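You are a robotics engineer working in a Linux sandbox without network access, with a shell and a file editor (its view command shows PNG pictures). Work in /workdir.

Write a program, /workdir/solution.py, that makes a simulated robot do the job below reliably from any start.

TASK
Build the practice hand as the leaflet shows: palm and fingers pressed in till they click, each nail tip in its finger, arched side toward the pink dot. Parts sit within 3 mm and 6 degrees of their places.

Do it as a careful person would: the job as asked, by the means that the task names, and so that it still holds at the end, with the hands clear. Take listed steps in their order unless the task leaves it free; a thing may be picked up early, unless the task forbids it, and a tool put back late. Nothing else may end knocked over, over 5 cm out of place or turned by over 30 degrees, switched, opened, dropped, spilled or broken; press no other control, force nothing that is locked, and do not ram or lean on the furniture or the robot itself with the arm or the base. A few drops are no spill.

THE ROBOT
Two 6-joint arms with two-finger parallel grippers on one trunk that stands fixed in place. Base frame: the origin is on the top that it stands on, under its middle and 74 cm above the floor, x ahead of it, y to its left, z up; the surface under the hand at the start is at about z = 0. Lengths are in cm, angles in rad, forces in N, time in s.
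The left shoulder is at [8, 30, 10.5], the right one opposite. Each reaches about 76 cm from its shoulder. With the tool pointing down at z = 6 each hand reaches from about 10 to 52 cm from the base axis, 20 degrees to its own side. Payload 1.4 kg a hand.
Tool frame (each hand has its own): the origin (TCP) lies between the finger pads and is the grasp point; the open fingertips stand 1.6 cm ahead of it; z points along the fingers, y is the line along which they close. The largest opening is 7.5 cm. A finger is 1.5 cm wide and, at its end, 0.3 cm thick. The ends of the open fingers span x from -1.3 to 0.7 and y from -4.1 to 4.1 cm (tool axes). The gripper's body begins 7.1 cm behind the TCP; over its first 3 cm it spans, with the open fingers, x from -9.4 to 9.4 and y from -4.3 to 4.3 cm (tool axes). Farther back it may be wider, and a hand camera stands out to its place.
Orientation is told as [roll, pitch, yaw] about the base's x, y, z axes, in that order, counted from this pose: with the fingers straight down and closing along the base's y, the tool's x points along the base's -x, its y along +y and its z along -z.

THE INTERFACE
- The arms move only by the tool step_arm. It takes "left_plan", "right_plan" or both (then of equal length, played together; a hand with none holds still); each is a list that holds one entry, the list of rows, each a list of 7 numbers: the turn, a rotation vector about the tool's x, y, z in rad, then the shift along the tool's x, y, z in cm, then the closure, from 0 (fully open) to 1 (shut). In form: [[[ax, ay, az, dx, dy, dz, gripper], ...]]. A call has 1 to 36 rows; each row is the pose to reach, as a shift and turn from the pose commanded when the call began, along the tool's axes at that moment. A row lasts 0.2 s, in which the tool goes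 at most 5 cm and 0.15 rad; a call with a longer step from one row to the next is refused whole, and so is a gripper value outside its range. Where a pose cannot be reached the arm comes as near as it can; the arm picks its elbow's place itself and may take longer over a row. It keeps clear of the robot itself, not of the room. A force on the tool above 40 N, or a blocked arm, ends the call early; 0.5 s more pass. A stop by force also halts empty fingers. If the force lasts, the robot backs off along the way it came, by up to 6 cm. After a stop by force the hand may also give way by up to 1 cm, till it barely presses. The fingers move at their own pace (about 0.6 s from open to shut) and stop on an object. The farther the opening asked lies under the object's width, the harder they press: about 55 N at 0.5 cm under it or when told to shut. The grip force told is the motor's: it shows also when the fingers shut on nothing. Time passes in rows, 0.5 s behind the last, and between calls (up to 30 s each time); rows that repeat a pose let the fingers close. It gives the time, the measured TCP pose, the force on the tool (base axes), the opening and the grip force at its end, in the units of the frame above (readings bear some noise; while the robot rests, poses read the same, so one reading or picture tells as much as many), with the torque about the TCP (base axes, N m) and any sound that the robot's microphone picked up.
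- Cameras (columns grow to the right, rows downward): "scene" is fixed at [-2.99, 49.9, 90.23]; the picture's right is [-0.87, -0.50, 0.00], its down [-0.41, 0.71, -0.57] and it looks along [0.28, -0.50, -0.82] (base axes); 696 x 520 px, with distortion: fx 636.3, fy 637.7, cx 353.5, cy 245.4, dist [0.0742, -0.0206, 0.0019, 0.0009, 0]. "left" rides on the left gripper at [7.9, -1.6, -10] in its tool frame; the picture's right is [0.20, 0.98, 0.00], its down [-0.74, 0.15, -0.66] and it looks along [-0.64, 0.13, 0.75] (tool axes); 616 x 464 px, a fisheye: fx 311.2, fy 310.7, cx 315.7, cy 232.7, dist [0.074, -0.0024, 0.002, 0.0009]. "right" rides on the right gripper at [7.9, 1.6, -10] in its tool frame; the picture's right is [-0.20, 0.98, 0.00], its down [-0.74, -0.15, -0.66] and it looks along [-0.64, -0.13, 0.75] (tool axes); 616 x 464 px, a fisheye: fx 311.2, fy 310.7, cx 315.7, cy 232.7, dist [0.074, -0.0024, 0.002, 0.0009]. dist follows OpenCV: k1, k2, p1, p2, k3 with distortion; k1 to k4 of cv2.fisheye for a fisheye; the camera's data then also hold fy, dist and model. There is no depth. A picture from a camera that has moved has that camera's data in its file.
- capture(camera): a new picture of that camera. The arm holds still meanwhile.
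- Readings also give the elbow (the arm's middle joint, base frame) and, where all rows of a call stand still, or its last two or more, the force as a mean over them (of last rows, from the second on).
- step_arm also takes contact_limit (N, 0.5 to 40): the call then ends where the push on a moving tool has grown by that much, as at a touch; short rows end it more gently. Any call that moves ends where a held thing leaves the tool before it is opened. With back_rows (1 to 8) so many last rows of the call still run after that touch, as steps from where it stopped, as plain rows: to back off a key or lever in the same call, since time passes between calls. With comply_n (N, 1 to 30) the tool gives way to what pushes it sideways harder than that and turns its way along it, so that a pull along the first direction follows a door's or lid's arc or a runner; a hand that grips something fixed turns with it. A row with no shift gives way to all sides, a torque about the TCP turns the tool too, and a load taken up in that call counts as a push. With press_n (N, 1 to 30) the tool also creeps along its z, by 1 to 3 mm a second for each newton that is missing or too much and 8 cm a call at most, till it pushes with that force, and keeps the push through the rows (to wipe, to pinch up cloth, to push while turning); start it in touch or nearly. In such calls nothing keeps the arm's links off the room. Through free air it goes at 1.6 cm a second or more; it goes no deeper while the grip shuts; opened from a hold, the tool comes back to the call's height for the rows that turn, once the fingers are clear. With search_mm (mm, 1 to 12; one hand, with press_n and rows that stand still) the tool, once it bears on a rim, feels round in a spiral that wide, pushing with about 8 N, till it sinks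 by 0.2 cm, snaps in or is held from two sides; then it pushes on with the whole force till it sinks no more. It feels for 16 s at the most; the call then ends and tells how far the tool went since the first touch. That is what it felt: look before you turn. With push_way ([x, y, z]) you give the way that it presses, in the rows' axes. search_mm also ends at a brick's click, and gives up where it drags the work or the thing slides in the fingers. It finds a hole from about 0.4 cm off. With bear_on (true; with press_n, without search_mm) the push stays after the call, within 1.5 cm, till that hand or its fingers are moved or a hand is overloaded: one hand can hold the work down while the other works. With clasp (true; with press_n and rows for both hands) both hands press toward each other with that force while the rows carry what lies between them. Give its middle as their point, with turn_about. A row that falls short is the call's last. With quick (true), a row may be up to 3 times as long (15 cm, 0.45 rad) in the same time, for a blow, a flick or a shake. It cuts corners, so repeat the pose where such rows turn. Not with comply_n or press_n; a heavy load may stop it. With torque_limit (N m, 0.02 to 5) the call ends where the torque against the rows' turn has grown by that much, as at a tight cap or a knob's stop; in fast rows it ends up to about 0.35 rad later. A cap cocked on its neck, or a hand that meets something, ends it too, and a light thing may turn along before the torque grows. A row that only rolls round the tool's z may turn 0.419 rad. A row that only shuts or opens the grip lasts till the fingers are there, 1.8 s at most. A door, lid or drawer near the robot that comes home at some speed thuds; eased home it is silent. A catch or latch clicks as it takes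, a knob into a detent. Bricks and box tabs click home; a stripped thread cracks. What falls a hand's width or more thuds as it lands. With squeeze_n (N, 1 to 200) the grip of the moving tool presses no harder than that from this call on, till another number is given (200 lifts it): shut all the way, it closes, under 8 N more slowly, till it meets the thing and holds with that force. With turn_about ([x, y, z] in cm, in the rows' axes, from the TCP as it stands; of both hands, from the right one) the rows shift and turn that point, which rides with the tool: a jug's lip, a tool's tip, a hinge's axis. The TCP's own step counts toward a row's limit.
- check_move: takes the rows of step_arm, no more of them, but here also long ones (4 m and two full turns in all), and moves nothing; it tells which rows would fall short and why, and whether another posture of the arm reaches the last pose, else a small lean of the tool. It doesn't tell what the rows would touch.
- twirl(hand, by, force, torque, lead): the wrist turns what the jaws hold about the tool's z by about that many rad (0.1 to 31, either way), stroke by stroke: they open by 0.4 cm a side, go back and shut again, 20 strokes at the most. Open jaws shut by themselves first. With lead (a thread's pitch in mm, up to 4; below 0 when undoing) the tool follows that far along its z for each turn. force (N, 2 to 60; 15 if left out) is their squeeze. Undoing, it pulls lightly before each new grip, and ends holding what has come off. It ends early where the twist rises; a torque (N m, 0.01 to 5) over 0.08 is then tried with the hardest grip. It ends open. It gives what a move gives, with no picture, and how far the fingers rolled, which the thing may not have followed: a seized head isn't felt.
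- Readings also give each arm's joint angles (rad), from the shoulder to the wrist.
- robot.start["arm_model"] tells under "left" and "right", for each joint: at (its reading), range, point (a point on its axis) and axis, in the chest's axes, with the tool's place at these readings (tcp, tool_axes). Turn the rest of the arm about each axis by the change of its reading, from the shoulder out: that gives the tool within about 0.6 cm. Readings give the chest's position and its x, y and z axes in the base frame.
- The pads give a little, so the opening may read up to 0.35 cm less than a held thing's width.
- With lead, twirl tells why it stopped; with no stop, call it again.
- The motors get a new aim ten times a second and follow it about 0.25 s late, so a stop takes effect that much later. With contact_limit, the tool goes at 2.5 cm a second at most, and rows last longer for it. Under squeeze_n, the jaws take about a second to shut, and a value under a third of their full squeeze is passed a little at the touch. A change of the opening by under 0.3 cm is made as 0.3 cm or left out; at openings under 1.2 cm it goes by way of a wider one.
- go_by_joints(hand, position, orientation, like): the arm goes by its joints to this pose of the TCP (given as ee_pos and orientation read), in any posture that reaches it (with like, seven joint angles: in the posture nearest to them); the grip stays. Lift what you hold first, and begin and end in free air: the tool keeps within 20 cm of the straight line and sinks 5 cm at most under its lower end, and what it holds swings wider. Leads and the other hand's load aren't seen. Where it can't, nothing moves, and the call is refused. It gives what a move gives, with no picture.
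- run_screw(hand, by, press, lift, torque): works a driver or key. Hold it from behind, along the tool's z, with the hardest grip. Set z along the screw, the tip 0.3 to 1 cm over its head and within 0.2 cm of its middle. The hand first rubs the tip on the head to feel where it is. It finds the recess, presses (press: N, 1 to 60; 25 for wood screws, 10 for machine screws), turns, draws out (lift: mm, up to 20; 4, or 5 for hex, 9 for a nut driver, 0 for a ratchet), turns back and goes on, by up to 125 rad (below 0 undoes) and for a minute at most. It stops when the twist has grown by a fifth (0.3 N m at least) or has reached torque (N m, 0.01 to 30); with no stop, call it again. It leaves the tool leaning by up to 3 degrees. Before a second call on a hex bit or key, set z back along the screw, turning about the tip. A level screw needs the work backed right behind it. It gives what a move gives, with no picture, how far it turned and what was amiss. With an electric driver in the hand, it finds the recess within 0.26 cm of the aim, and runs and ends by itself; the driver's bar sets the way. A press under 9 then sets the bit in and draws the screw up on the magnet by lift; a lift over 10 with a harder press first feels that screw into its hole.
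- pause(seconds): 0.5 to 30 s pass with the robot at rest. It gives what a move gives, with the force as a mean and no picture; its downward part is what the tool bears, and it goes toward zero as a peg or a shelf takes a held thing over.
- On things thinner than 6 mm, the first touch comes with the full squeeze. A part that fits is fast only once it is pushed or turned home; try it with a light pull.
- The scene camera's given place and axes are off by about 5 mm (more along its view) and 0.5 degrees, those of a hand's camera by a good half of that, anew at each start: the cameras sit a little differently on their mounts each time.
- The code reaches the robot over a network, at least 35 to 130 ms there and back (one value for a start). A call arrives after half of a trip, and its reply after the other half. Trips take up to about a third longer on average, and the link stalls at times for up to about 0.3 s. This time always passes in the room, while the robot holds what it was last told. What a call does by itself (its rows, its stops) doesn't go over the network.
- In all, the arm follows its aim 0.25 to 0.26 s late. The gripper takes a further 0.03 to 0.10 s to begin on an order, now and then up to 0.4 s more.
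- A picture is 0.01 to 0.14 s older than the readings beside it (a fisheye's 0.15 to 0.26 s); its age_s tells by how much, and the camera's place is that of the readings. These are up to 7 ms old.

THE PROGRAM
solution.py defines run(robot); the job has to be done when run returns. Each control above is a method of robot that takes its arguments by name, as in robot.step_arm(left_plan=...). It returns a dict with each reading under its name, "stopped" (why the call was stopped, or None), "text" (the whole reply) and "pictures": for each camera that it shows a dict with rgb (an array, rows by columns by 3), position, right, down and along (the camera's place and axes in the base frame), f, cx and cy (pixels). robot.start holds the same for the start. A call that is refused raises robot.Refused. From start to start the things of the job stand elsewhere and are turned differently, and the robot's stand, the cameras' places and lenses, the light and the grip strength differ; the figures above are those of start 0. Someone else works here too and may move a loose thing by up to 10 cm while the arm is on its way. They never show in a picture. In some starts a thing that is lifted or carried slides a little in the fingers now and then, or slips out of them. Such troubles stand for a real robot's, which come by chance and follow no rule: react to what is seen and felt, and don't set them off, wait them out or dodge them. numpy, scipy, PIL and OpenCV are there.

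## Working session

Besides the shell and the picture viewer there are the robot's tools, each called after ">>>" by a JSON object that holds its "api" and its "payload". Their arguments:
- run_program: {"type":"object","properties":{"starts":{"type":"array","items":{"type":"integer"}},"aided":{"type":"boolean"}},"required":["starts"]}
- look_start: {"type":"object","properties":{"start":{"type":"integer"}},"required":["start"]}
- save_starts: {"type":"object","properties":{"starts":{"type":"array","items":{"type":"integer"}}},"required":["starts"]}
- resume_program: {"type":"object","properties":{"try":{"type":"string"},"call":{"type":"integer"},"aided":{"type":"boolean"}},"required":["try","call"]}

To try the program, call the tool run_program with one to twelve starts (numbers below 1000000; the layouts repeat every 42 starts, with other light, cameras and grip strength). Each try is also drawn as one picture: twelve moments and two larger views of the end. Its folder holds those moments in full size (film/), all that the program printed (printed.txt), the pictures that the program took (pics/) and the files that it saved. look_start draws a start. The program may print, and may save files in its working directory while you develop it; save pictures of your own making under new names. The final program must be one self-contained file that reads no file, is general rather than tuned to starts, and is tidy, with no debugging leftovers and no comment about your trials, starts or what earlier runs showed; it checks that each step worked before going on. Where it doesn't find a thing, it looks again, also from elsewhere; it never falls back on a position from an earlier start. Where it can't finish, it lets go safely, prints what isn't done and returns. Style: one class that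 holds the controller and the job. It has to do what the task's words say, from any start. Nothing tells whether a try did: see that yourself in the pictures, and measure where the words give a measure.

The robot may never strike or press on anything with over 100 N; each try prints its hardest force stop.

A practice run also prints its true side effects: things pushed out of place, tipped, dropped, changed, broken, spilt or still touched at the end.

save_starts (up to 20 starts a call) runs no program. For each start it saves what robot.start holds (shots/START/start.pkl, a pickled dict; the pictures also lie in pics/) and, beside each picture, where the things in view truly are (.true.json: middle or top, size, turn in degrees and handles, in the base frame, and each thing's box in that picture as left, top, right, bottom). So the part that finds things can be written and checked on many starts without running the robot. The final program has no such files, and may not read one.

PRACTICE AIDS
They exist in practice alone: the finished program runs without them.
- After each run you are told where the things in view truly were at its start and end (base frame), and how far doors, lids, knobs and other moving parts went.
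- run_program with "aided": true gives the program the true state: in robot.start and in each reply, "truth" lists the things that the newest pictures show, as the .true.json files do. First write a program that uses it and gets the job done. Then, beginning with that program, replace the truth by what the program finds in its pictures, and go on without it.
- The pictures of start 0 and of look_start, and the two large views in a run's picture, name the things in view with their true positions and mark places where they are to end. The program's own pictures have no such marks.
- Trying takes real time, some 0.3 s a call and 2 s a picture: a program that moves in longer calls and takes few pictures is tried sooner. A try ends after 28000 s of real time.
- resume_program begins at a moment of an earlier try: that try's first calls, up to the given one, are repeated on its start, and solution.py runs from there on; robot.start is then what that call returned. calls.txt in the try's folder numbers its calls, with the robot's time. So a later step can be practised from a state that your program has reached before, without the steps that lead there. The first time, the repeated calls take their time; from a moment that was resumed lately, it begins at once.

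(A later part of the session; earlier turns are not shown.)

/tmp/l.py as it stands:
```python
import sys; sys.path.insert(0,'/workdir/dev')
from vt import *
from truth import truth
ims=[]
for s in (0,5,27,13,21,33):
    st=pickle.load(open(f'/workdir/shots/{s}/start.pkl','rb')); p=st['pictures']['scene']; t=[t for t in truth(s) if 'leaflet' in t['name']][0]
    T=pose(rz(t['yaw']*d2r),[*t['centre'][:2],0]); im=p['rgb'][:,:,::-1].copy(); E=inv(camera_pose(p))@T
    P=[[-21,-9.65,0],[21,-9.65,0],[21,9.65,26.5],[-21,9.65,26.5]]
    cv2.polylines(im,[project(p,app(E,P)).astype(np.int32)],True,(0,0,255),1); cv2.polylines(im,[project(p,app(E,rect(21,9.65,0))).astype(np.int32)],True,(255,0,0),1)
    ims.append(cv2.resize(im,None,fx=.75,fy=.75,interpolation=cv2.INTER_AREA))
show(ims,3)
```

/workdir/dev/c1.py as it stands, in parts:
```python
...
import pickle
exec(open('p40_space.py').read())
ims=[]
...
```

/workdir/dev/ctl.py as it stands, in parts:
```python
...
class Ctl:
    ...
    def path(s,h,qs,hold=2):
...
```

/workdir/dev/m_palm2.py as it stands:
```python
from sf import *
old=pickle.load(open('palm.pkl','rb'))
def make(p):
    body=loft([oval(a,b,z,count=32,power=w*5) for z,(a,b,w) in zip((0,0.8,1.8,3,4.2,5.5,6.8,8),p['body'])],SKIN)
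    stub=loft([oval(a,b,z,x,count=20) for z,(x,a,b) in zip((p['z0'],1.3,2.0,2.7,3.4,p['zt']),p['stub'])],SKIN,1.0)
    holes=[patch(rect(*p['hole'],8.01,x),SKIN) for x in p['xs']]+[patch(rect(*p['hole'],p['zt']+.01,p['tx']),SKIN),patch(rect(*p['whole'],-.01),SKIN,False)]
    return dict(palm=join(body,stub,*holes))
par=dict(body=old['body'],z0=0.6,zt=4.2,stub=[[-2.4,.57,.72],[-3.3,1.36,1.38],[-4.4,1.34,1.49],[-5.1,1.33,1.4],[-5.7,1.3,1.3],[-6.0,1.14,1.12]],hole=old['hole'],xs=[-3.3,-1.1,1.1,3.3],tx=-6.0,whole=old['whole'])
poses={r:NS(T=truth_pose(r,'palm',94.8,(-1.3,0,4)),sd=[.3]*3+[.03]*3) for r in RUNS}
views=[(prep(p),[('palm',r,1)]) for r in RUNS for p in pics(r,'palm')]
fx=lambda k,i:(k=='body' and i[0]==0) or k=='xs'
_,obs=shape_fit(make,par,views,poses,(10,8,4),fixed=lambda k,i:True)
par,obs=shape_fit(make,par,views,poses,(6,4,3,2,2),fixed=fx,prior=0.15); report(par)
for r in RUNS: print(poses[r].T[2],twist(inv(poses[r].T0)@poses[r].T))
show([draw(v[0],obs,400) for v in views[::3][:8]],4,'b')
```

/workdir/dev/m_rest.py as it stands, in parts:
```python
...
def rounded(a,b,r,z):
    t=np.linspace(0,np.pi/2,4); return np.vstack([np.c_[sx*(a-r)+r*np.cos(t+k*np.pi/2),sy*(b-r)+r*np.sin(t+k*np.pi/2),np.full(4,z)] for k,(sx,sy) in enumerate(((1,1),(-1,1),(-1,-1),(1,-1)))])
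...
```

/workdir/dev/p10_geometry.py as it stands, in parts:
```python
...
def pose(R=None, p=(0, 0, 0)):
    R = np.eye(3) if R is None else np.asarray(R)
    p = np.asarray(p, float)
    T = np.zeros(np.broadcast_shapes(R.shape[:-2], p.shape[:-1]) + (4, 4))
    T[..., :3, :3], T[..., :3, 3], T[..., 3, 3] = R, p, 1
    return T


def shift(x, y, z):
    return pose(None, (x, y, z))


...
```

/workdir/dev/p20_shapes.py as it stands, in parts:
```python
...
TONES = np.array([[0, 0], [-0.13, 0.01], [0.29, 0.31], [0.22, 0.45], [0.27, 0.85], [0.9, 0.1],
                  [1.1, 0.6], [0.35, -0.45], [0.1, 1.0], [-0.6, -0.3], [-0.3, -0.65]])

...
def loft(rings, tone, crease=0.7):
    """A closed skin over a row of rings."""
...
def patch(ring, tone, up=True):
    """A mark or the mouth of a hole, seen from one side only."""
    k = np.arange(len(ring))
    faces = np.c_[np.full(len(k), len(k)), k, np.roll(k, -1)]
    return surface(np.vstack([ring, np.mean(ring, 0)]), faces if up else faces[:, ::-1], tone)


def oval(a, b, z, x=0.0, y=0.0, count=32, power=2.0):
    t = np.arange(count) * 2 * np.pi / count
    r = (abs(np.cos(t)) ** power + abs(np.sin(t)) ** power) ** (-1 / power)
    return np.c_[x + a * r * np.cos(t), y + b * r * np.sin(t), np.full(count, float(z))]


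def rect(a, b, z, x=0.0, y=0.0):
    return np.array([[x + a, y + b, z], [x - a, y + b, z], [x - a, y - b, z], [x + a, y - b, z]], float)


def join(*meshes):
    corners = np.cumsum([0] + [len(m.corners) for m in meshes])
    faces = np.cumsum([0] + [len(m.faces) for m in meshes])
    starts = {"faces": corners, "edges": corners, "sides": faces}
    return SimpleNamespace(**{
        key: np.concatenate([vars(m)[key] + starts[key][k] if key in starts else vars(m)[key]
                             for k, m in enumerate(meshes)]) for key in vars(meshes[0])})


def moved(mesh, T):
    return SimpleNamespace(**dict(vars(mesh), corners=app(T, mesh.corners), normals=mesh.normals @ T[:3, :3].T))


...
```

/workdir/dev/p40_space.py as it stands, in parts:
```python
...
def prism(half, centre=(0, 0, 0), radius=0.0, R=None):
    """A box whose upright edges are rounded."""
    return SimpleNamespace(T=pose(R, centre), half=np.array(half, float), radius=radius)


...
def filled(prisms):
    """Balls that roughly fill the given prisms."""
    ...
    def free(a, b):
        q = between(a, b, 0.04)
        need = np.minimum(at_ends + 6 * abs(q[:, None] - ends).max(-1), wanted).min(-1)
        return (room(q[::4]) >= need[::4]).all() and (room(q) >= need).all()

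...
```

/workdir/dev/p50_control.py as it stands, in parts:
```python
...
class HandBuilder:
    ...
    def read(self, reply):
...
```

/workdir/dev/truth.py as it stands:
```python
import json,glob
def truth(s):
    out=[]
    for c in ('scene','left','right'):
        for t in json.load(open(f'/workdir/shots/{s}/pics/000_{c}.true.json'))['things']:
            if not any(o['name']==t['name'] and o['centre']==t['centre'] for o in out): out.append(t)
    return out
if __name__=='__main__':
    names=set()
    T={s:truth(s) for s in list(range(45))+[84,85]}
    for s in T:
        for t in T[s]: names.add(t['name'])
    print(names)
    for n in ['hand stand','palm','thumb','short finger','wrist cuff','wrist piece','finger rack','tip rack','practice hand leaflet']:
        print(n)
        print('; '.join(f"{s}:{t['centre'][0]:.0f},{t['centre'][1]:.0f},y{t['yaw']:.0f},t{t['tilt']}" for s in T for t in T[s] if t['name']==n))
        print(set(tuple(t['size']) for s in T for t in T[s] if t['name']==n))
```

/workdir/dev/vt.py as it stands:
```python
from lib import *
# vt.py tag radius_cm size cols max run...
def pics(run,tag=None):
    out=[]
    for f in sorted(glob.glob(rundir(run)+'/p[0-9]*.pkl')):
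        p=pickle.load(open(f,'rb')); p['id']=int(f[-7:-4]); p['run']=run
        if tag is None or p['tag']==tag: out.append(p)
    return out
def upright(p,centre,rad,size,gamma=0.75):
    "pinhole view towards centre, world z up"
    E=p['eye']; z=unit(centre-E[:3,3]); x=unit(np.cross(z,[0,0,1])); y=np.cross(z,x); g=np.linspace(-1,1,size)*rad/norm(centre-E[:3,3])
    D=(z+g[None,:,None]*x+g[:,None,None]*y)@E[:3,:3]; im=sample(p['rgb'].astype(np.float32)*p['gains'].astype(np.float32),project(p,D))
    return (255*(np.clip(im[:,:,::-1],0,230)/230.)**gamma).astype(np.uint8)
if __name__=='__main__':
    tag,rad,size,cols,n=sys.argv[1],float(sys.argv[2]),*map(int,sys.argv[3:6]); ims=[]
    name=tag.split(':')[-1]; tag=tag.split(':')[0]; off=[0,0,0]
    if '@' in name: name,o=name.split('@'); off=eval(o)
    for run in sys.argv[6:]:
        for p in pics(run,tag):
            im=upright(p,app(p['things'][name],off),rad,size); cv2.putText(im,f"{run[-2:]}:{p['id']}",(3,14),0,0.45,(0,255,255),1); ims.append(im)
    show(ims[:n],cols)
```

View /workdir/out/a.png

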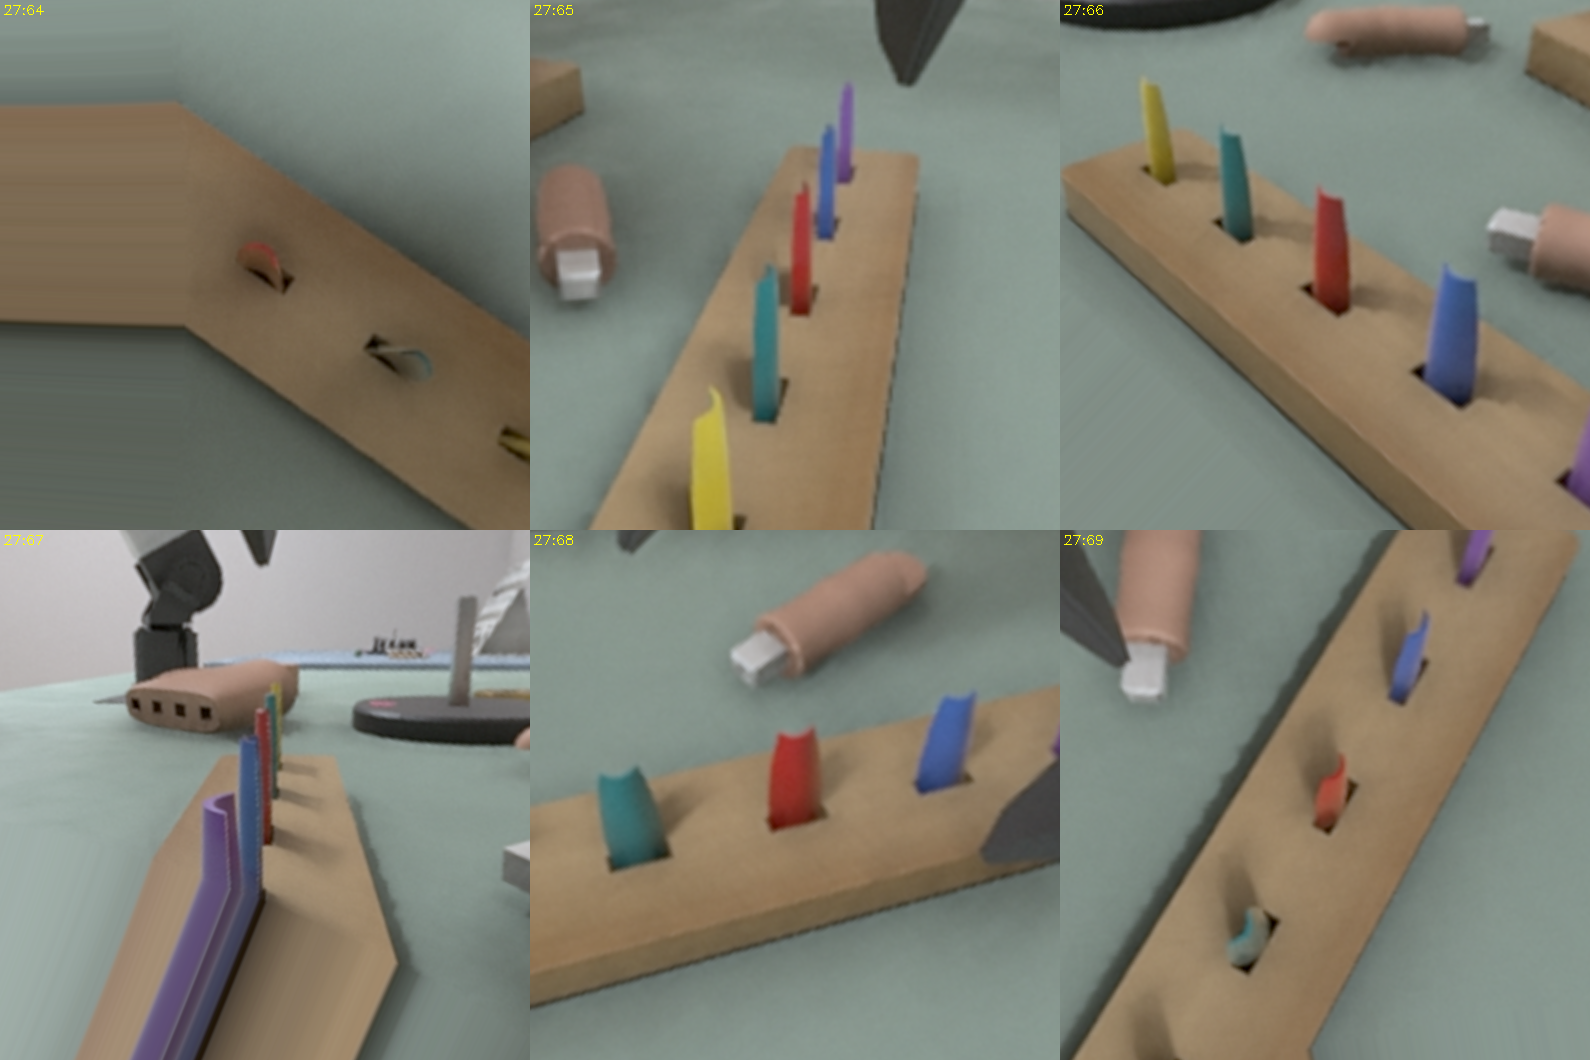

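View /workdir/out/b.png

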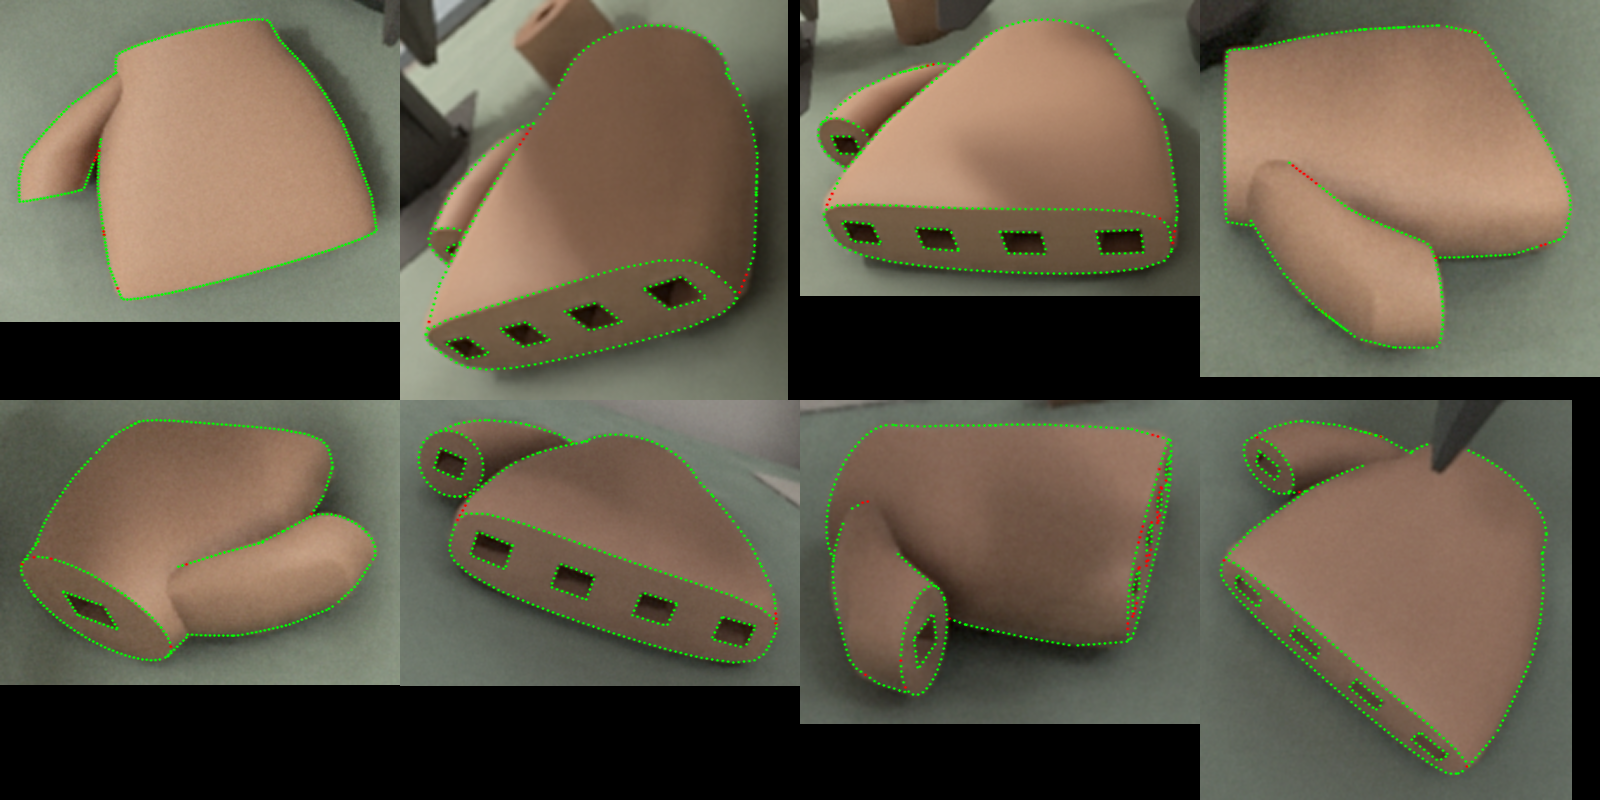

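```bash
cd /workdir/dev; sed -i "s/for s in (0,5,27,13,21,33):/for s in [s for s in range(42) if any('leaflet' in t['name'] for t in truth(s))][::4][:6]:/" /tmp/l.py; python /tmp/l.py
```

```text
(no output)
```

View /workdir/out/a.png

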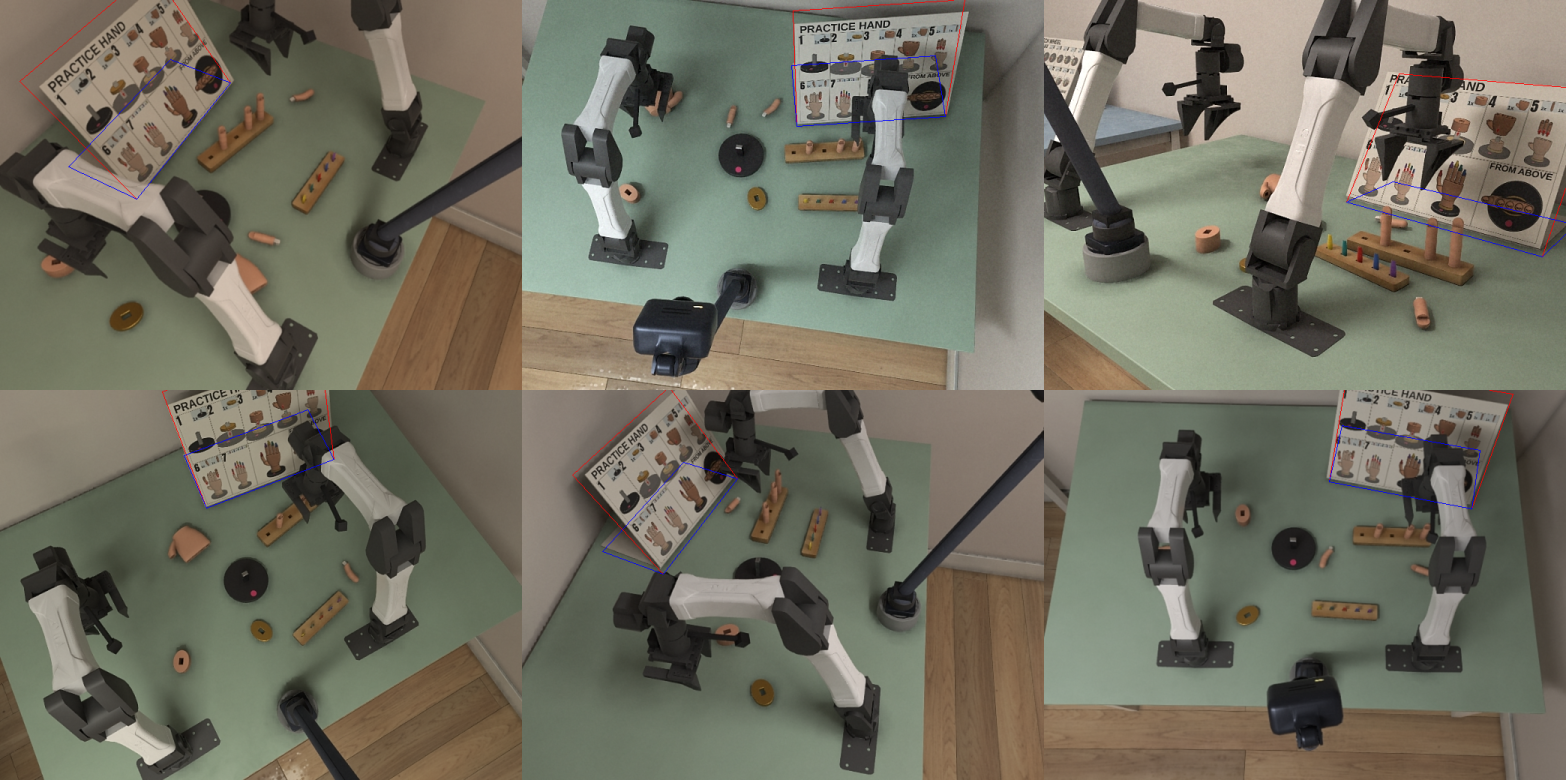

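```bash
cd /workdir/dev; python - <<'E'
s=open('p20_shapes.py').read()
s=s.replace("[1.1, 0.6], [0.35, -0.45], [0.1, 1.0], [-0.6, -0.3], [-0.3, -0.65]])","[1.1, 0.75], [0.36, -0.44], [0.13, 1.1], [-0.6, -0.28], [-0.31, -0.7]])")
s=s.replace('''def join(*meshes):''','''def rounded(a, b, radius, z):
    ring = oval(radius, radius, z, count=12)
    corners = rect(a - radius, b - radius, 0)
    return np.vstack([corner + ring[np.arange(3 * k, 3 * k + 4) % 12] for k, corner in enumerate(corners)])


def join(*meshes):''')
open('p20_shapes.py','w').write(s)
s=open('p40_space.py').read()
open('p22_space.py','w').write(s)
import os; os.remove('p40_space.py')
E
cat > p25_parts.py <<'E'


# ---------------------------------------------------------------- the parts
# A part's frame is the one it has in the built hand: z up from where it bears on the part below, -y
# toward the pink dot, the thumb at -x.

X, Y, Z = np.eye(3)
JAW_CORNERS = np.array([[0.69, 0, 1.46], [-0.59, 0, 1.46], [-2.93, 0, -1.19]])
DISC_TOP, POST_TOP, PEG, NAIL_BED, SLOT_Y, SLOT_DEPTH = 1.38, 7.5, 1.2, 1.4, -0.315, 0.9
NAIL_TONES = {"yellow": YELLOW, "teal": TEAL, "red": RED, "blue": BLUE, "purple": PURPLE}


def grips(point, down, closings, tilts, width, play, pad=0.85, reach=None, cost=0.0):
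    """Ways to hold a part.

    The jaws come along `down`, tilted about their closing line, and take the point `pad` ahead of the
    TCP. With `reach`, they go just that far beyond the point. They are opened by `play` more than `width`.
    """
    found, middle = [], np.array([0.05, 0, pad])
    for closing in closings:
        for tilt in np.radians(tilts):
            R = np.c_[np.cross(closing, down), closing, down] @ ry(tilt)
            ahead = ((JAW_CORNERS - middle) @ R.T @ down).max()
            if reach is None or ahead < 1.35:
                at = point - R @ middle + (0 if reach is None else reach - ahead) * down
                found.append(SimpleNamespace(T=pose(R, at), width=width, opening=min(width + play, FULL_OPENING),
                                             point=np.array(point, float), cost=cost))
    return found


def kind(mesh, prisms, tone=GREY, holds=(), rests=(np.eye(4),), turns=(np.eye(4),)):
    """A shape with the ways to hold it, the ways it can lie on the table and the turns that leave it alike."""
    return SimpleNamespace(mesh=mesh, prisms=prisms, balls=filled(prisms), tone=tone, holds=holds, rests=rests,
                           turns=turns)


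def stand_kind():
    disc = loft([oval(r, r, z, count=64) for r, z in ((6.2, 0), (6.2, 1.2), (6.05, 1.35))], GREY, np.pi)
    post = loft([rect(0.8, 0.5, 1.2), rect(0.8, 0.5, POST_TOP - 0.2), rect(0.6, 0.3, POST_TOP)], GREY, np.pi)
    return kind(join(disc, post, patch(oval(0.82, 0.82, 1.37, 0, -4.42), PINK)),
                [prism((6.2, 6.2, 0.68), (0, 0, 0.68), 6.2), prism((0.8, 0.5, 3.1), (0, 0, 4.4))], PINK)


def leaflet_kind():
    lean = rx(-0.47)
    return kind(moved(loft([rect(21, 0.1, 0), rect(21, 0.1, 29.7)], GREY), pose(lean)),
                [prism((21, 0.5, 15), lean @ [0, 0.3, 14.8], 0, lean), prism((21, 4, 12), (0, 16, 12))])


def rack_kind(a, b, top, hole, places):
    holes = [patch(rect(*hole, top + 0.01, x), WOOD) for x in places]
    return kind(join(loft([rounded(a, b, 0.4, 0), rounded(a, b, 0.4, top)], WOOD), *holes),
                [prism((a, b, top / 2), (0, 0, top / 2), 0.4)], WOOD)


def ring_kind(a, b, height, tone):
    mesh = join(loft([oval(a, b, 0, count=40), oval(a, b, height, count=40)], tone),
                patch(rect(0.84, 0.54, height + 0.01), tone), patch(rect(0.84, 0.54, -0.01), tone, False))
    over = pose(rx(np.pi), (0, 0, height))
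    holds = grips(0.3 * height * Z, -Z, (Y, -Y), range(-45, 46, 15), 2 * b, 2.0, reach=0.08)
    holds += [SimpleNamespace(**dict(vars(hold), T=over @ hold.T, point=app(over, hold.point))) for hold in holds]
    rests = [np.eye(4)]
    if height > 2:
        rests.append(pose(rx(np.pi / 2), (0, 0, b)))
        for side in (Y, -Y):
            holds += grips(height / 2 * Z + 1.2 * side, -side, (Z, -Z), (-30, 0, 30), height, 2.0, cost=1.0)
    return kind(mesh, [prism((a, b, height / 2), (0, 0, height / 2), b)], tone, holds, rests,
                [turned @ pose(rz(yaw)) for turned in (np.eye(4), over) for yaw in (0, np.pi)])


def palm_kind():
    body = ((0, 2.8, 2, 2), (0.8, 2.99, 1.935, 2.13), (1.8, 3.53, 1.845, 2.4), (3, 3.98, 1.78, 2.62),
            (4.2, 4.29, 1.675, 2.95), (5.5, 4.43, 1.58, 3.2), (6.8, 4.52, 1.465, 3.63), (8, 4.385, 1.105, 4))
    stub = ((0.55, -2.33, 0.6, 0.75), (1.3, -3.26, 1.41, 1.36), (2, -4.315, 1.36, 1.5), (2.7, -5.225, 1.385, 1.4),
            (3.4, -5.66, 1.3, 1.29), (4.2, -6, 1.125, 1.115))
    mesh = join(loft([oval(a, b, z, power=power) for z, a, b, power in body], SKIN),
                loft([oval(a, b, z, x, count=20) for z, x, a, b in stub], SKIN, 1.0),
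                *[patch(rect(0.477, 0.374, z + 0.01, x), SKIN) for x, z in ((-6, 4.2), (-3.3, 8), (-1.1, 8), (1.1, 8), (3.3, 8))],
                patch(rect(0.826, 0.526, -0.01), SKIN, False))
    prisms = [prism((3.2, 1.9, 1), (0, 0, 1), 1.8), prism((4.2, 1.75, 1.5), (0, 0, 3.5), 1.4),
              prism((4.5, 1.5, 1.5), (0, 0, 6.5), 0.9), prism((1, 1.4, 1.6), (-4.5, 0, 2.2), 0.9, ry(-0.9)),
              prism((1.2, 1.2, 0.6), (-5.9, 0, 3.6), 1.2)]
    holds = grips((0, 0, 6.2), -Z, (Y, -Y), range(-60, 61, 15), 3.0, 2.4, pad=0.3)
    holds += grips((0, 0, 0), Z, (X, -X), range(-90, 91, 15), 5.85, 1.65, pad=0.5, reach=0.75)
    return kind(mesh, prisms, SKIN, holds, [pose(rx(side * 1.655), (0, 0, 2.02)) for side in (1, -1)] + [np.eye(4)])


def digit_kind(length, lean=0.0):
    """A finger; the thumb's tip stands `lean` to the side of its peg."""
    ledge = length - NAIL_BED

    def bow(z):
        return lean * np.sin(np.pi / 2 * min(z / (0.8 * ledge), 1))

    levels = ((0, 0.8), (0.017, 0.925), (0.22, 0.868), (0.44, 0.888), (0.555, 0.928), (0.68, 0.876), (0.85, 0.895), (1, 0.875))
    rings = [oval(r, r, share * ledge, bow(share * ledge), count=24) for share, r in levels]
    for z, r in ((0.01, 0.875), (0.42, 0.885), (0.77, 0.838), (1.09, 0.672), (1.3, 0.415), (1.4, 0.15)):
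        rings.append(np.maximum(oval(r, r, ledge + z, lean, count=24), [-9, -0.115, 0]))
    peg = loft([rect(0.33, 0.24, -PEG), rect(0.45, 0.358, 0.13 - PEG), rect(0.45, 0.358, 0)], GREY, np.pi)
    mesh = join(loft(rings, SKIN, 0.95), peg, patch(rect(0.635, 0.19, ledge + 0.02, lean, SLOT_Y), SKIN))
    prisms = [prism((0.45, 0.36, 0.6), (0, 0, -0.6)), prism((0.9, 0.9, 1), (bow(1), 0, 1), 0.9),
              prism((0.9, 0.9, ledge / 2 - 1), (lean, 0, ledge / 2 + 1), 0.9),
              prism((0.7, 0.45, 0.6), (lean, 0.35, ledge + 0.6), 0.4)]
    around = rz(np.radians(range(0, 360, 15)))[:, :, 1]
    holds = []
    for pad, cost in ((0.5, 0.0), (1.0, 0.3)):
        holds += grips((lean, 0, ledge - 0.9), -Z, around, range(-90, 91, 15), 1.8, 1.5, pad, cost=cost)
    holds += grips((bow(1), 0, 1), Z, around, (-90, -75, -60, -45, 45, 60, 75, 90), 1.8, 1.5, 1.0, cost=0.6)
    rolls = (0.18, np.pi - 0.18, np.pi / 2) if lean else np.arange(8) * np.pi / 4
    rests = [pose(rx(np.pi / 2 - (0.062 if lean else 0)) @ rz(roll), (0, 0, 0.92)) for roll in rolls]
    digit = kind(mesh, prisms, SKIN, holds, rests)
    digit.slot = shift(lean, SLOT_Y, ledge - SLOT_DEPTH)
    return digit


def nail_kind(tone):
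    u = np.linspace(-1, 1, 7)
    rings = [np.vstack([np.c_[half * u, arch * u * u - 0.16, z + 0 * u], np.c_[half * u, arch * u * u - 0.14, z + 0 * u][::-1]])
             for z, half, arch in ((0, 0.595, 0.3), (1.6, 0.585, 0.3), (2.3, 0.54, 0.3), (2.9, 0.465, 0.28), (3.52, 0.36, 0.23))]
    holds = grips((0, 0, 3.0), -Z, (Y, -Y), range(-50, 51, 10), 0.32, 1.3, reach=0.55)
    for side in (Y, -Y):
        holds += grips((0, 0, 0.8), side, (X, -X), (0,), 1.2, 1.5, reach=0.08, cost=1.0)
    return kind(loft(rings, tone, 1.0), [prism((0.6, 0.16, 1.75), (0, 0, 1.75))], tone, holds,
                [pose(rx(side * np.pi / 2), (0, 0, 0.16)) for side in (1, -1)])


MEDIUM = digit_kind(7.1)
KINDS = {"stand": stand_kind(), "leaflet": leaflet_kind(),
         "finger rack": rack_kind(10.8, 2.4, 1.8, (0.52, 0.42), np.arange(-2, 3) * 4.2),
         "tip rack": rack_kind(8.8, 2.0, 1.33, (0.66, 0.22), np.arange(-2, 3) * 3.4),
         "cuff": ring_kind(3.18, 2.38, 1.0, GOLD), "wrist piece": ring_kind(2.82, 2.01, 3.0, SKIN), "palm": palm_kind(),
         "index finger": MEDIUM, "middle finger": digit_kind(8.2), "ring finger": MEDIUM,
         "thumb": digit_kind(5.6, -1.1), "short finger": digit_kind(5.6),
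         **{colour + " nail": nail_kind(tone) for colour, tone in NAIL_TONES.items()}}


def seat(base, T, depth, clicks=False):
    """Where a part goes on its base, and how far it slides from the first touch till it is there."""
    return SimpleNamespace(base=base, T=T, depth=depth, clicks=clicks)


def post_seat(z, clicks=False):
    return seat("stand", shift(0, 0, DISC_TOP + z), POST_TOP - DISC_TOP - z, clicks)


# The leaflet's steps; within a step the order is free.
STEPS = [{"cuff": post_seat(0)}, {"wrist piece": post_seat(1)}, {"palm": post_seat(4, True)},
         {name + " finger": seat("palm", shift(x, 0, 8), PEG, True)
          for name, x in (("index", -3.3), ("middle", -1.1), ("ring", 1.1))},
         {"thumb": seat("palm", shift(-6, 0, 4.2), PEG, True), "short finger": seat("palm", shift(3.3, 0, 8), PEG, True)},
         {colour + " nail": seat(digit, KINDS[digit].slot, SLOT_DEPTH)
          for colour, digit in (("red", "thumb"), ("purple", "index finger"), ("yellow", "middle finger"),
                                ("teal", "ring finger"), ("blue", "short finger"))}]
SEATS = {name: place for step in STEPS for name, place in step.items()}
E
python - <<'E'
import sys; sys.path.insert(0,'/workdir/dev')
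from lib import *
for k,v in KINDS.items(): print(k,len(v.mesh.faces),len(v.balls),len(v.holds))
from truth import truth
for s in range(42):
    t=truth(s); print(s,' '.join(f"{n[:9]}({x['centre'][0]:.0f},{x['centre'][1]:.0f},{x['yaw']:.0f})" for n in('hand stand','finger rack','tip rack') for x in t if x['name']==n),end=' | ' if s%2==0 else '\n')
E
```

```text
stand 440 214 0
leaflet 16 2867 0
finger rack 84 72 0
tip rack 84 100 0
cuff 168 70 28
wrist piece 168 6 40
palm 776 40 38
index finger 700 13 816
middle finger 700 14 816
ring finger 700 13 816
thumb 700 12 816
short finger 700 12 816
yellow nail 140 21 26
teal nail 140 21 26
red nail 140 21 26
blue nail 140 21 26
purple nail 140 21 26
0 hand stan(36,10,-90) finger ra(41,-12,-103) | 1 hand stan(36,5,-90) finger ra(42,-17,-98) tip rack(30,-18,-85)
2 finger ra(45,-15,-85) tip rack(23,-23,-92) | 3 finger ra(42,-20,-79) tip rack(28,-22,-113)
4 finger ra(41,-16,-84) tip rack(29,-22,-98) | 5 hand stan(29,1,-45) finger ra(48,-13,-52) tip rack(43,-23,-19)
6 finger ra(40,-18,-79) tip rack(26,-21,-84) | 7 hand stan(36,15,-90) finger ra(41,-13,-67) tip rack(28,-5,-87)
8 finger ra(49,-25,-74) tip rack(24,-22,-72) | 9 finger ra(30,-25,-98) tip rack(20,-17,-89)
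10 hand stan(36,-10,-90) finger ra(47,-29,-77) tip rack(33,-31,-81) | 11 finger ra(33,-35,-88) tip rack(25,-30,-95)
12 hand stan(36,5,-90) finger ra(44,-16,-86) tip rack(19,-11,-55) | 13 hand stan(36,25,-90) finger ra(43,1,-103) tip rack(34,-3,-99)
14 hand stan(26,10,-90) finger ra(36,-16,-128) | 15 hand stan(36,15,-90) finger ra(41,-10,-70)
16 hand stan(36,15,-90) finger ra(43,-4,-69) tip rack(23,2,-76) | 17 hand stan(36,-5,-90) finger ra(46,-25,-79) tip rack(17,-18,-77)
18 finger ra(41,-31,-68) tip rack(30,-23,-86) | 19 finger ra(40,-20,-77) tip rack(27,-17,-90)
20 finger ra(37,-28,-108) tip rack(26,-30,-100) | 21 hand stan(36,-5,-90) finger ra(38,-28,-95) tip rack(24,-23,-93)
22 hand stan(31,0,-90) finger ra(32,-28,-89) tip rack(21,-18,-120) | 23 hand stan(36,15,-90) finger ra(39,-10,-80)
24 finger ra(46,-30,-88) tip rack(22,-29,-73) | 25 hand stan(36,5,-90) finger ra(40,-23,-91)
26 hand stan(36,5,-90) finger ra(44,-19,-88) tip rack(20,-14,-112) | 27 hand stan(31,10,-90) finger ra(40,-17,-94)
28 hand stan(36,-5,-90) finger ra(41,-33,-85) tip rack(18,-19,-59) | 29 hand stan(36,5,-90) finger ra(38,-19,-92) tip rack(25,-15,-121)
30 finger ra(43,-24,-90) tip rack(30,-20,-95) | 31 finger ra(36,-14,-94) tip rack(28,-16,-98)
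32 hand stan(31,-5,-90) finger ra(36,-24,-95) tip rack(26,-26,-74) | 33 hand stan(36,5,-90) finger ra(45,-21,-69) tip rack(30,-19,-73)
34 hand stan(36,15,-90) finger ra(41,-5,-89) tip rack(25,-8,-98) | 35 finger ra(42,-28,-121) tip rack(28,-21,-88)
36 finger ra(36,-18,-99) tip rack(22,-19,-57) | 37 hand stan(36,5,-90) finger ra(40,-21,-111) tip rack(27,-14,-84)
38 finger ra(31,-23,-90) tip rack(14,-16,-96) | 39 finger ra(37,-18,-86) tip rack(24,-18,-100)
40 hand stan(36,-5,-90) finger ra(43,-28,-91) tip rack(22,-16,-118) | 41 finger ra(39,-26,-87) tip rack(29,-23,-79)
```

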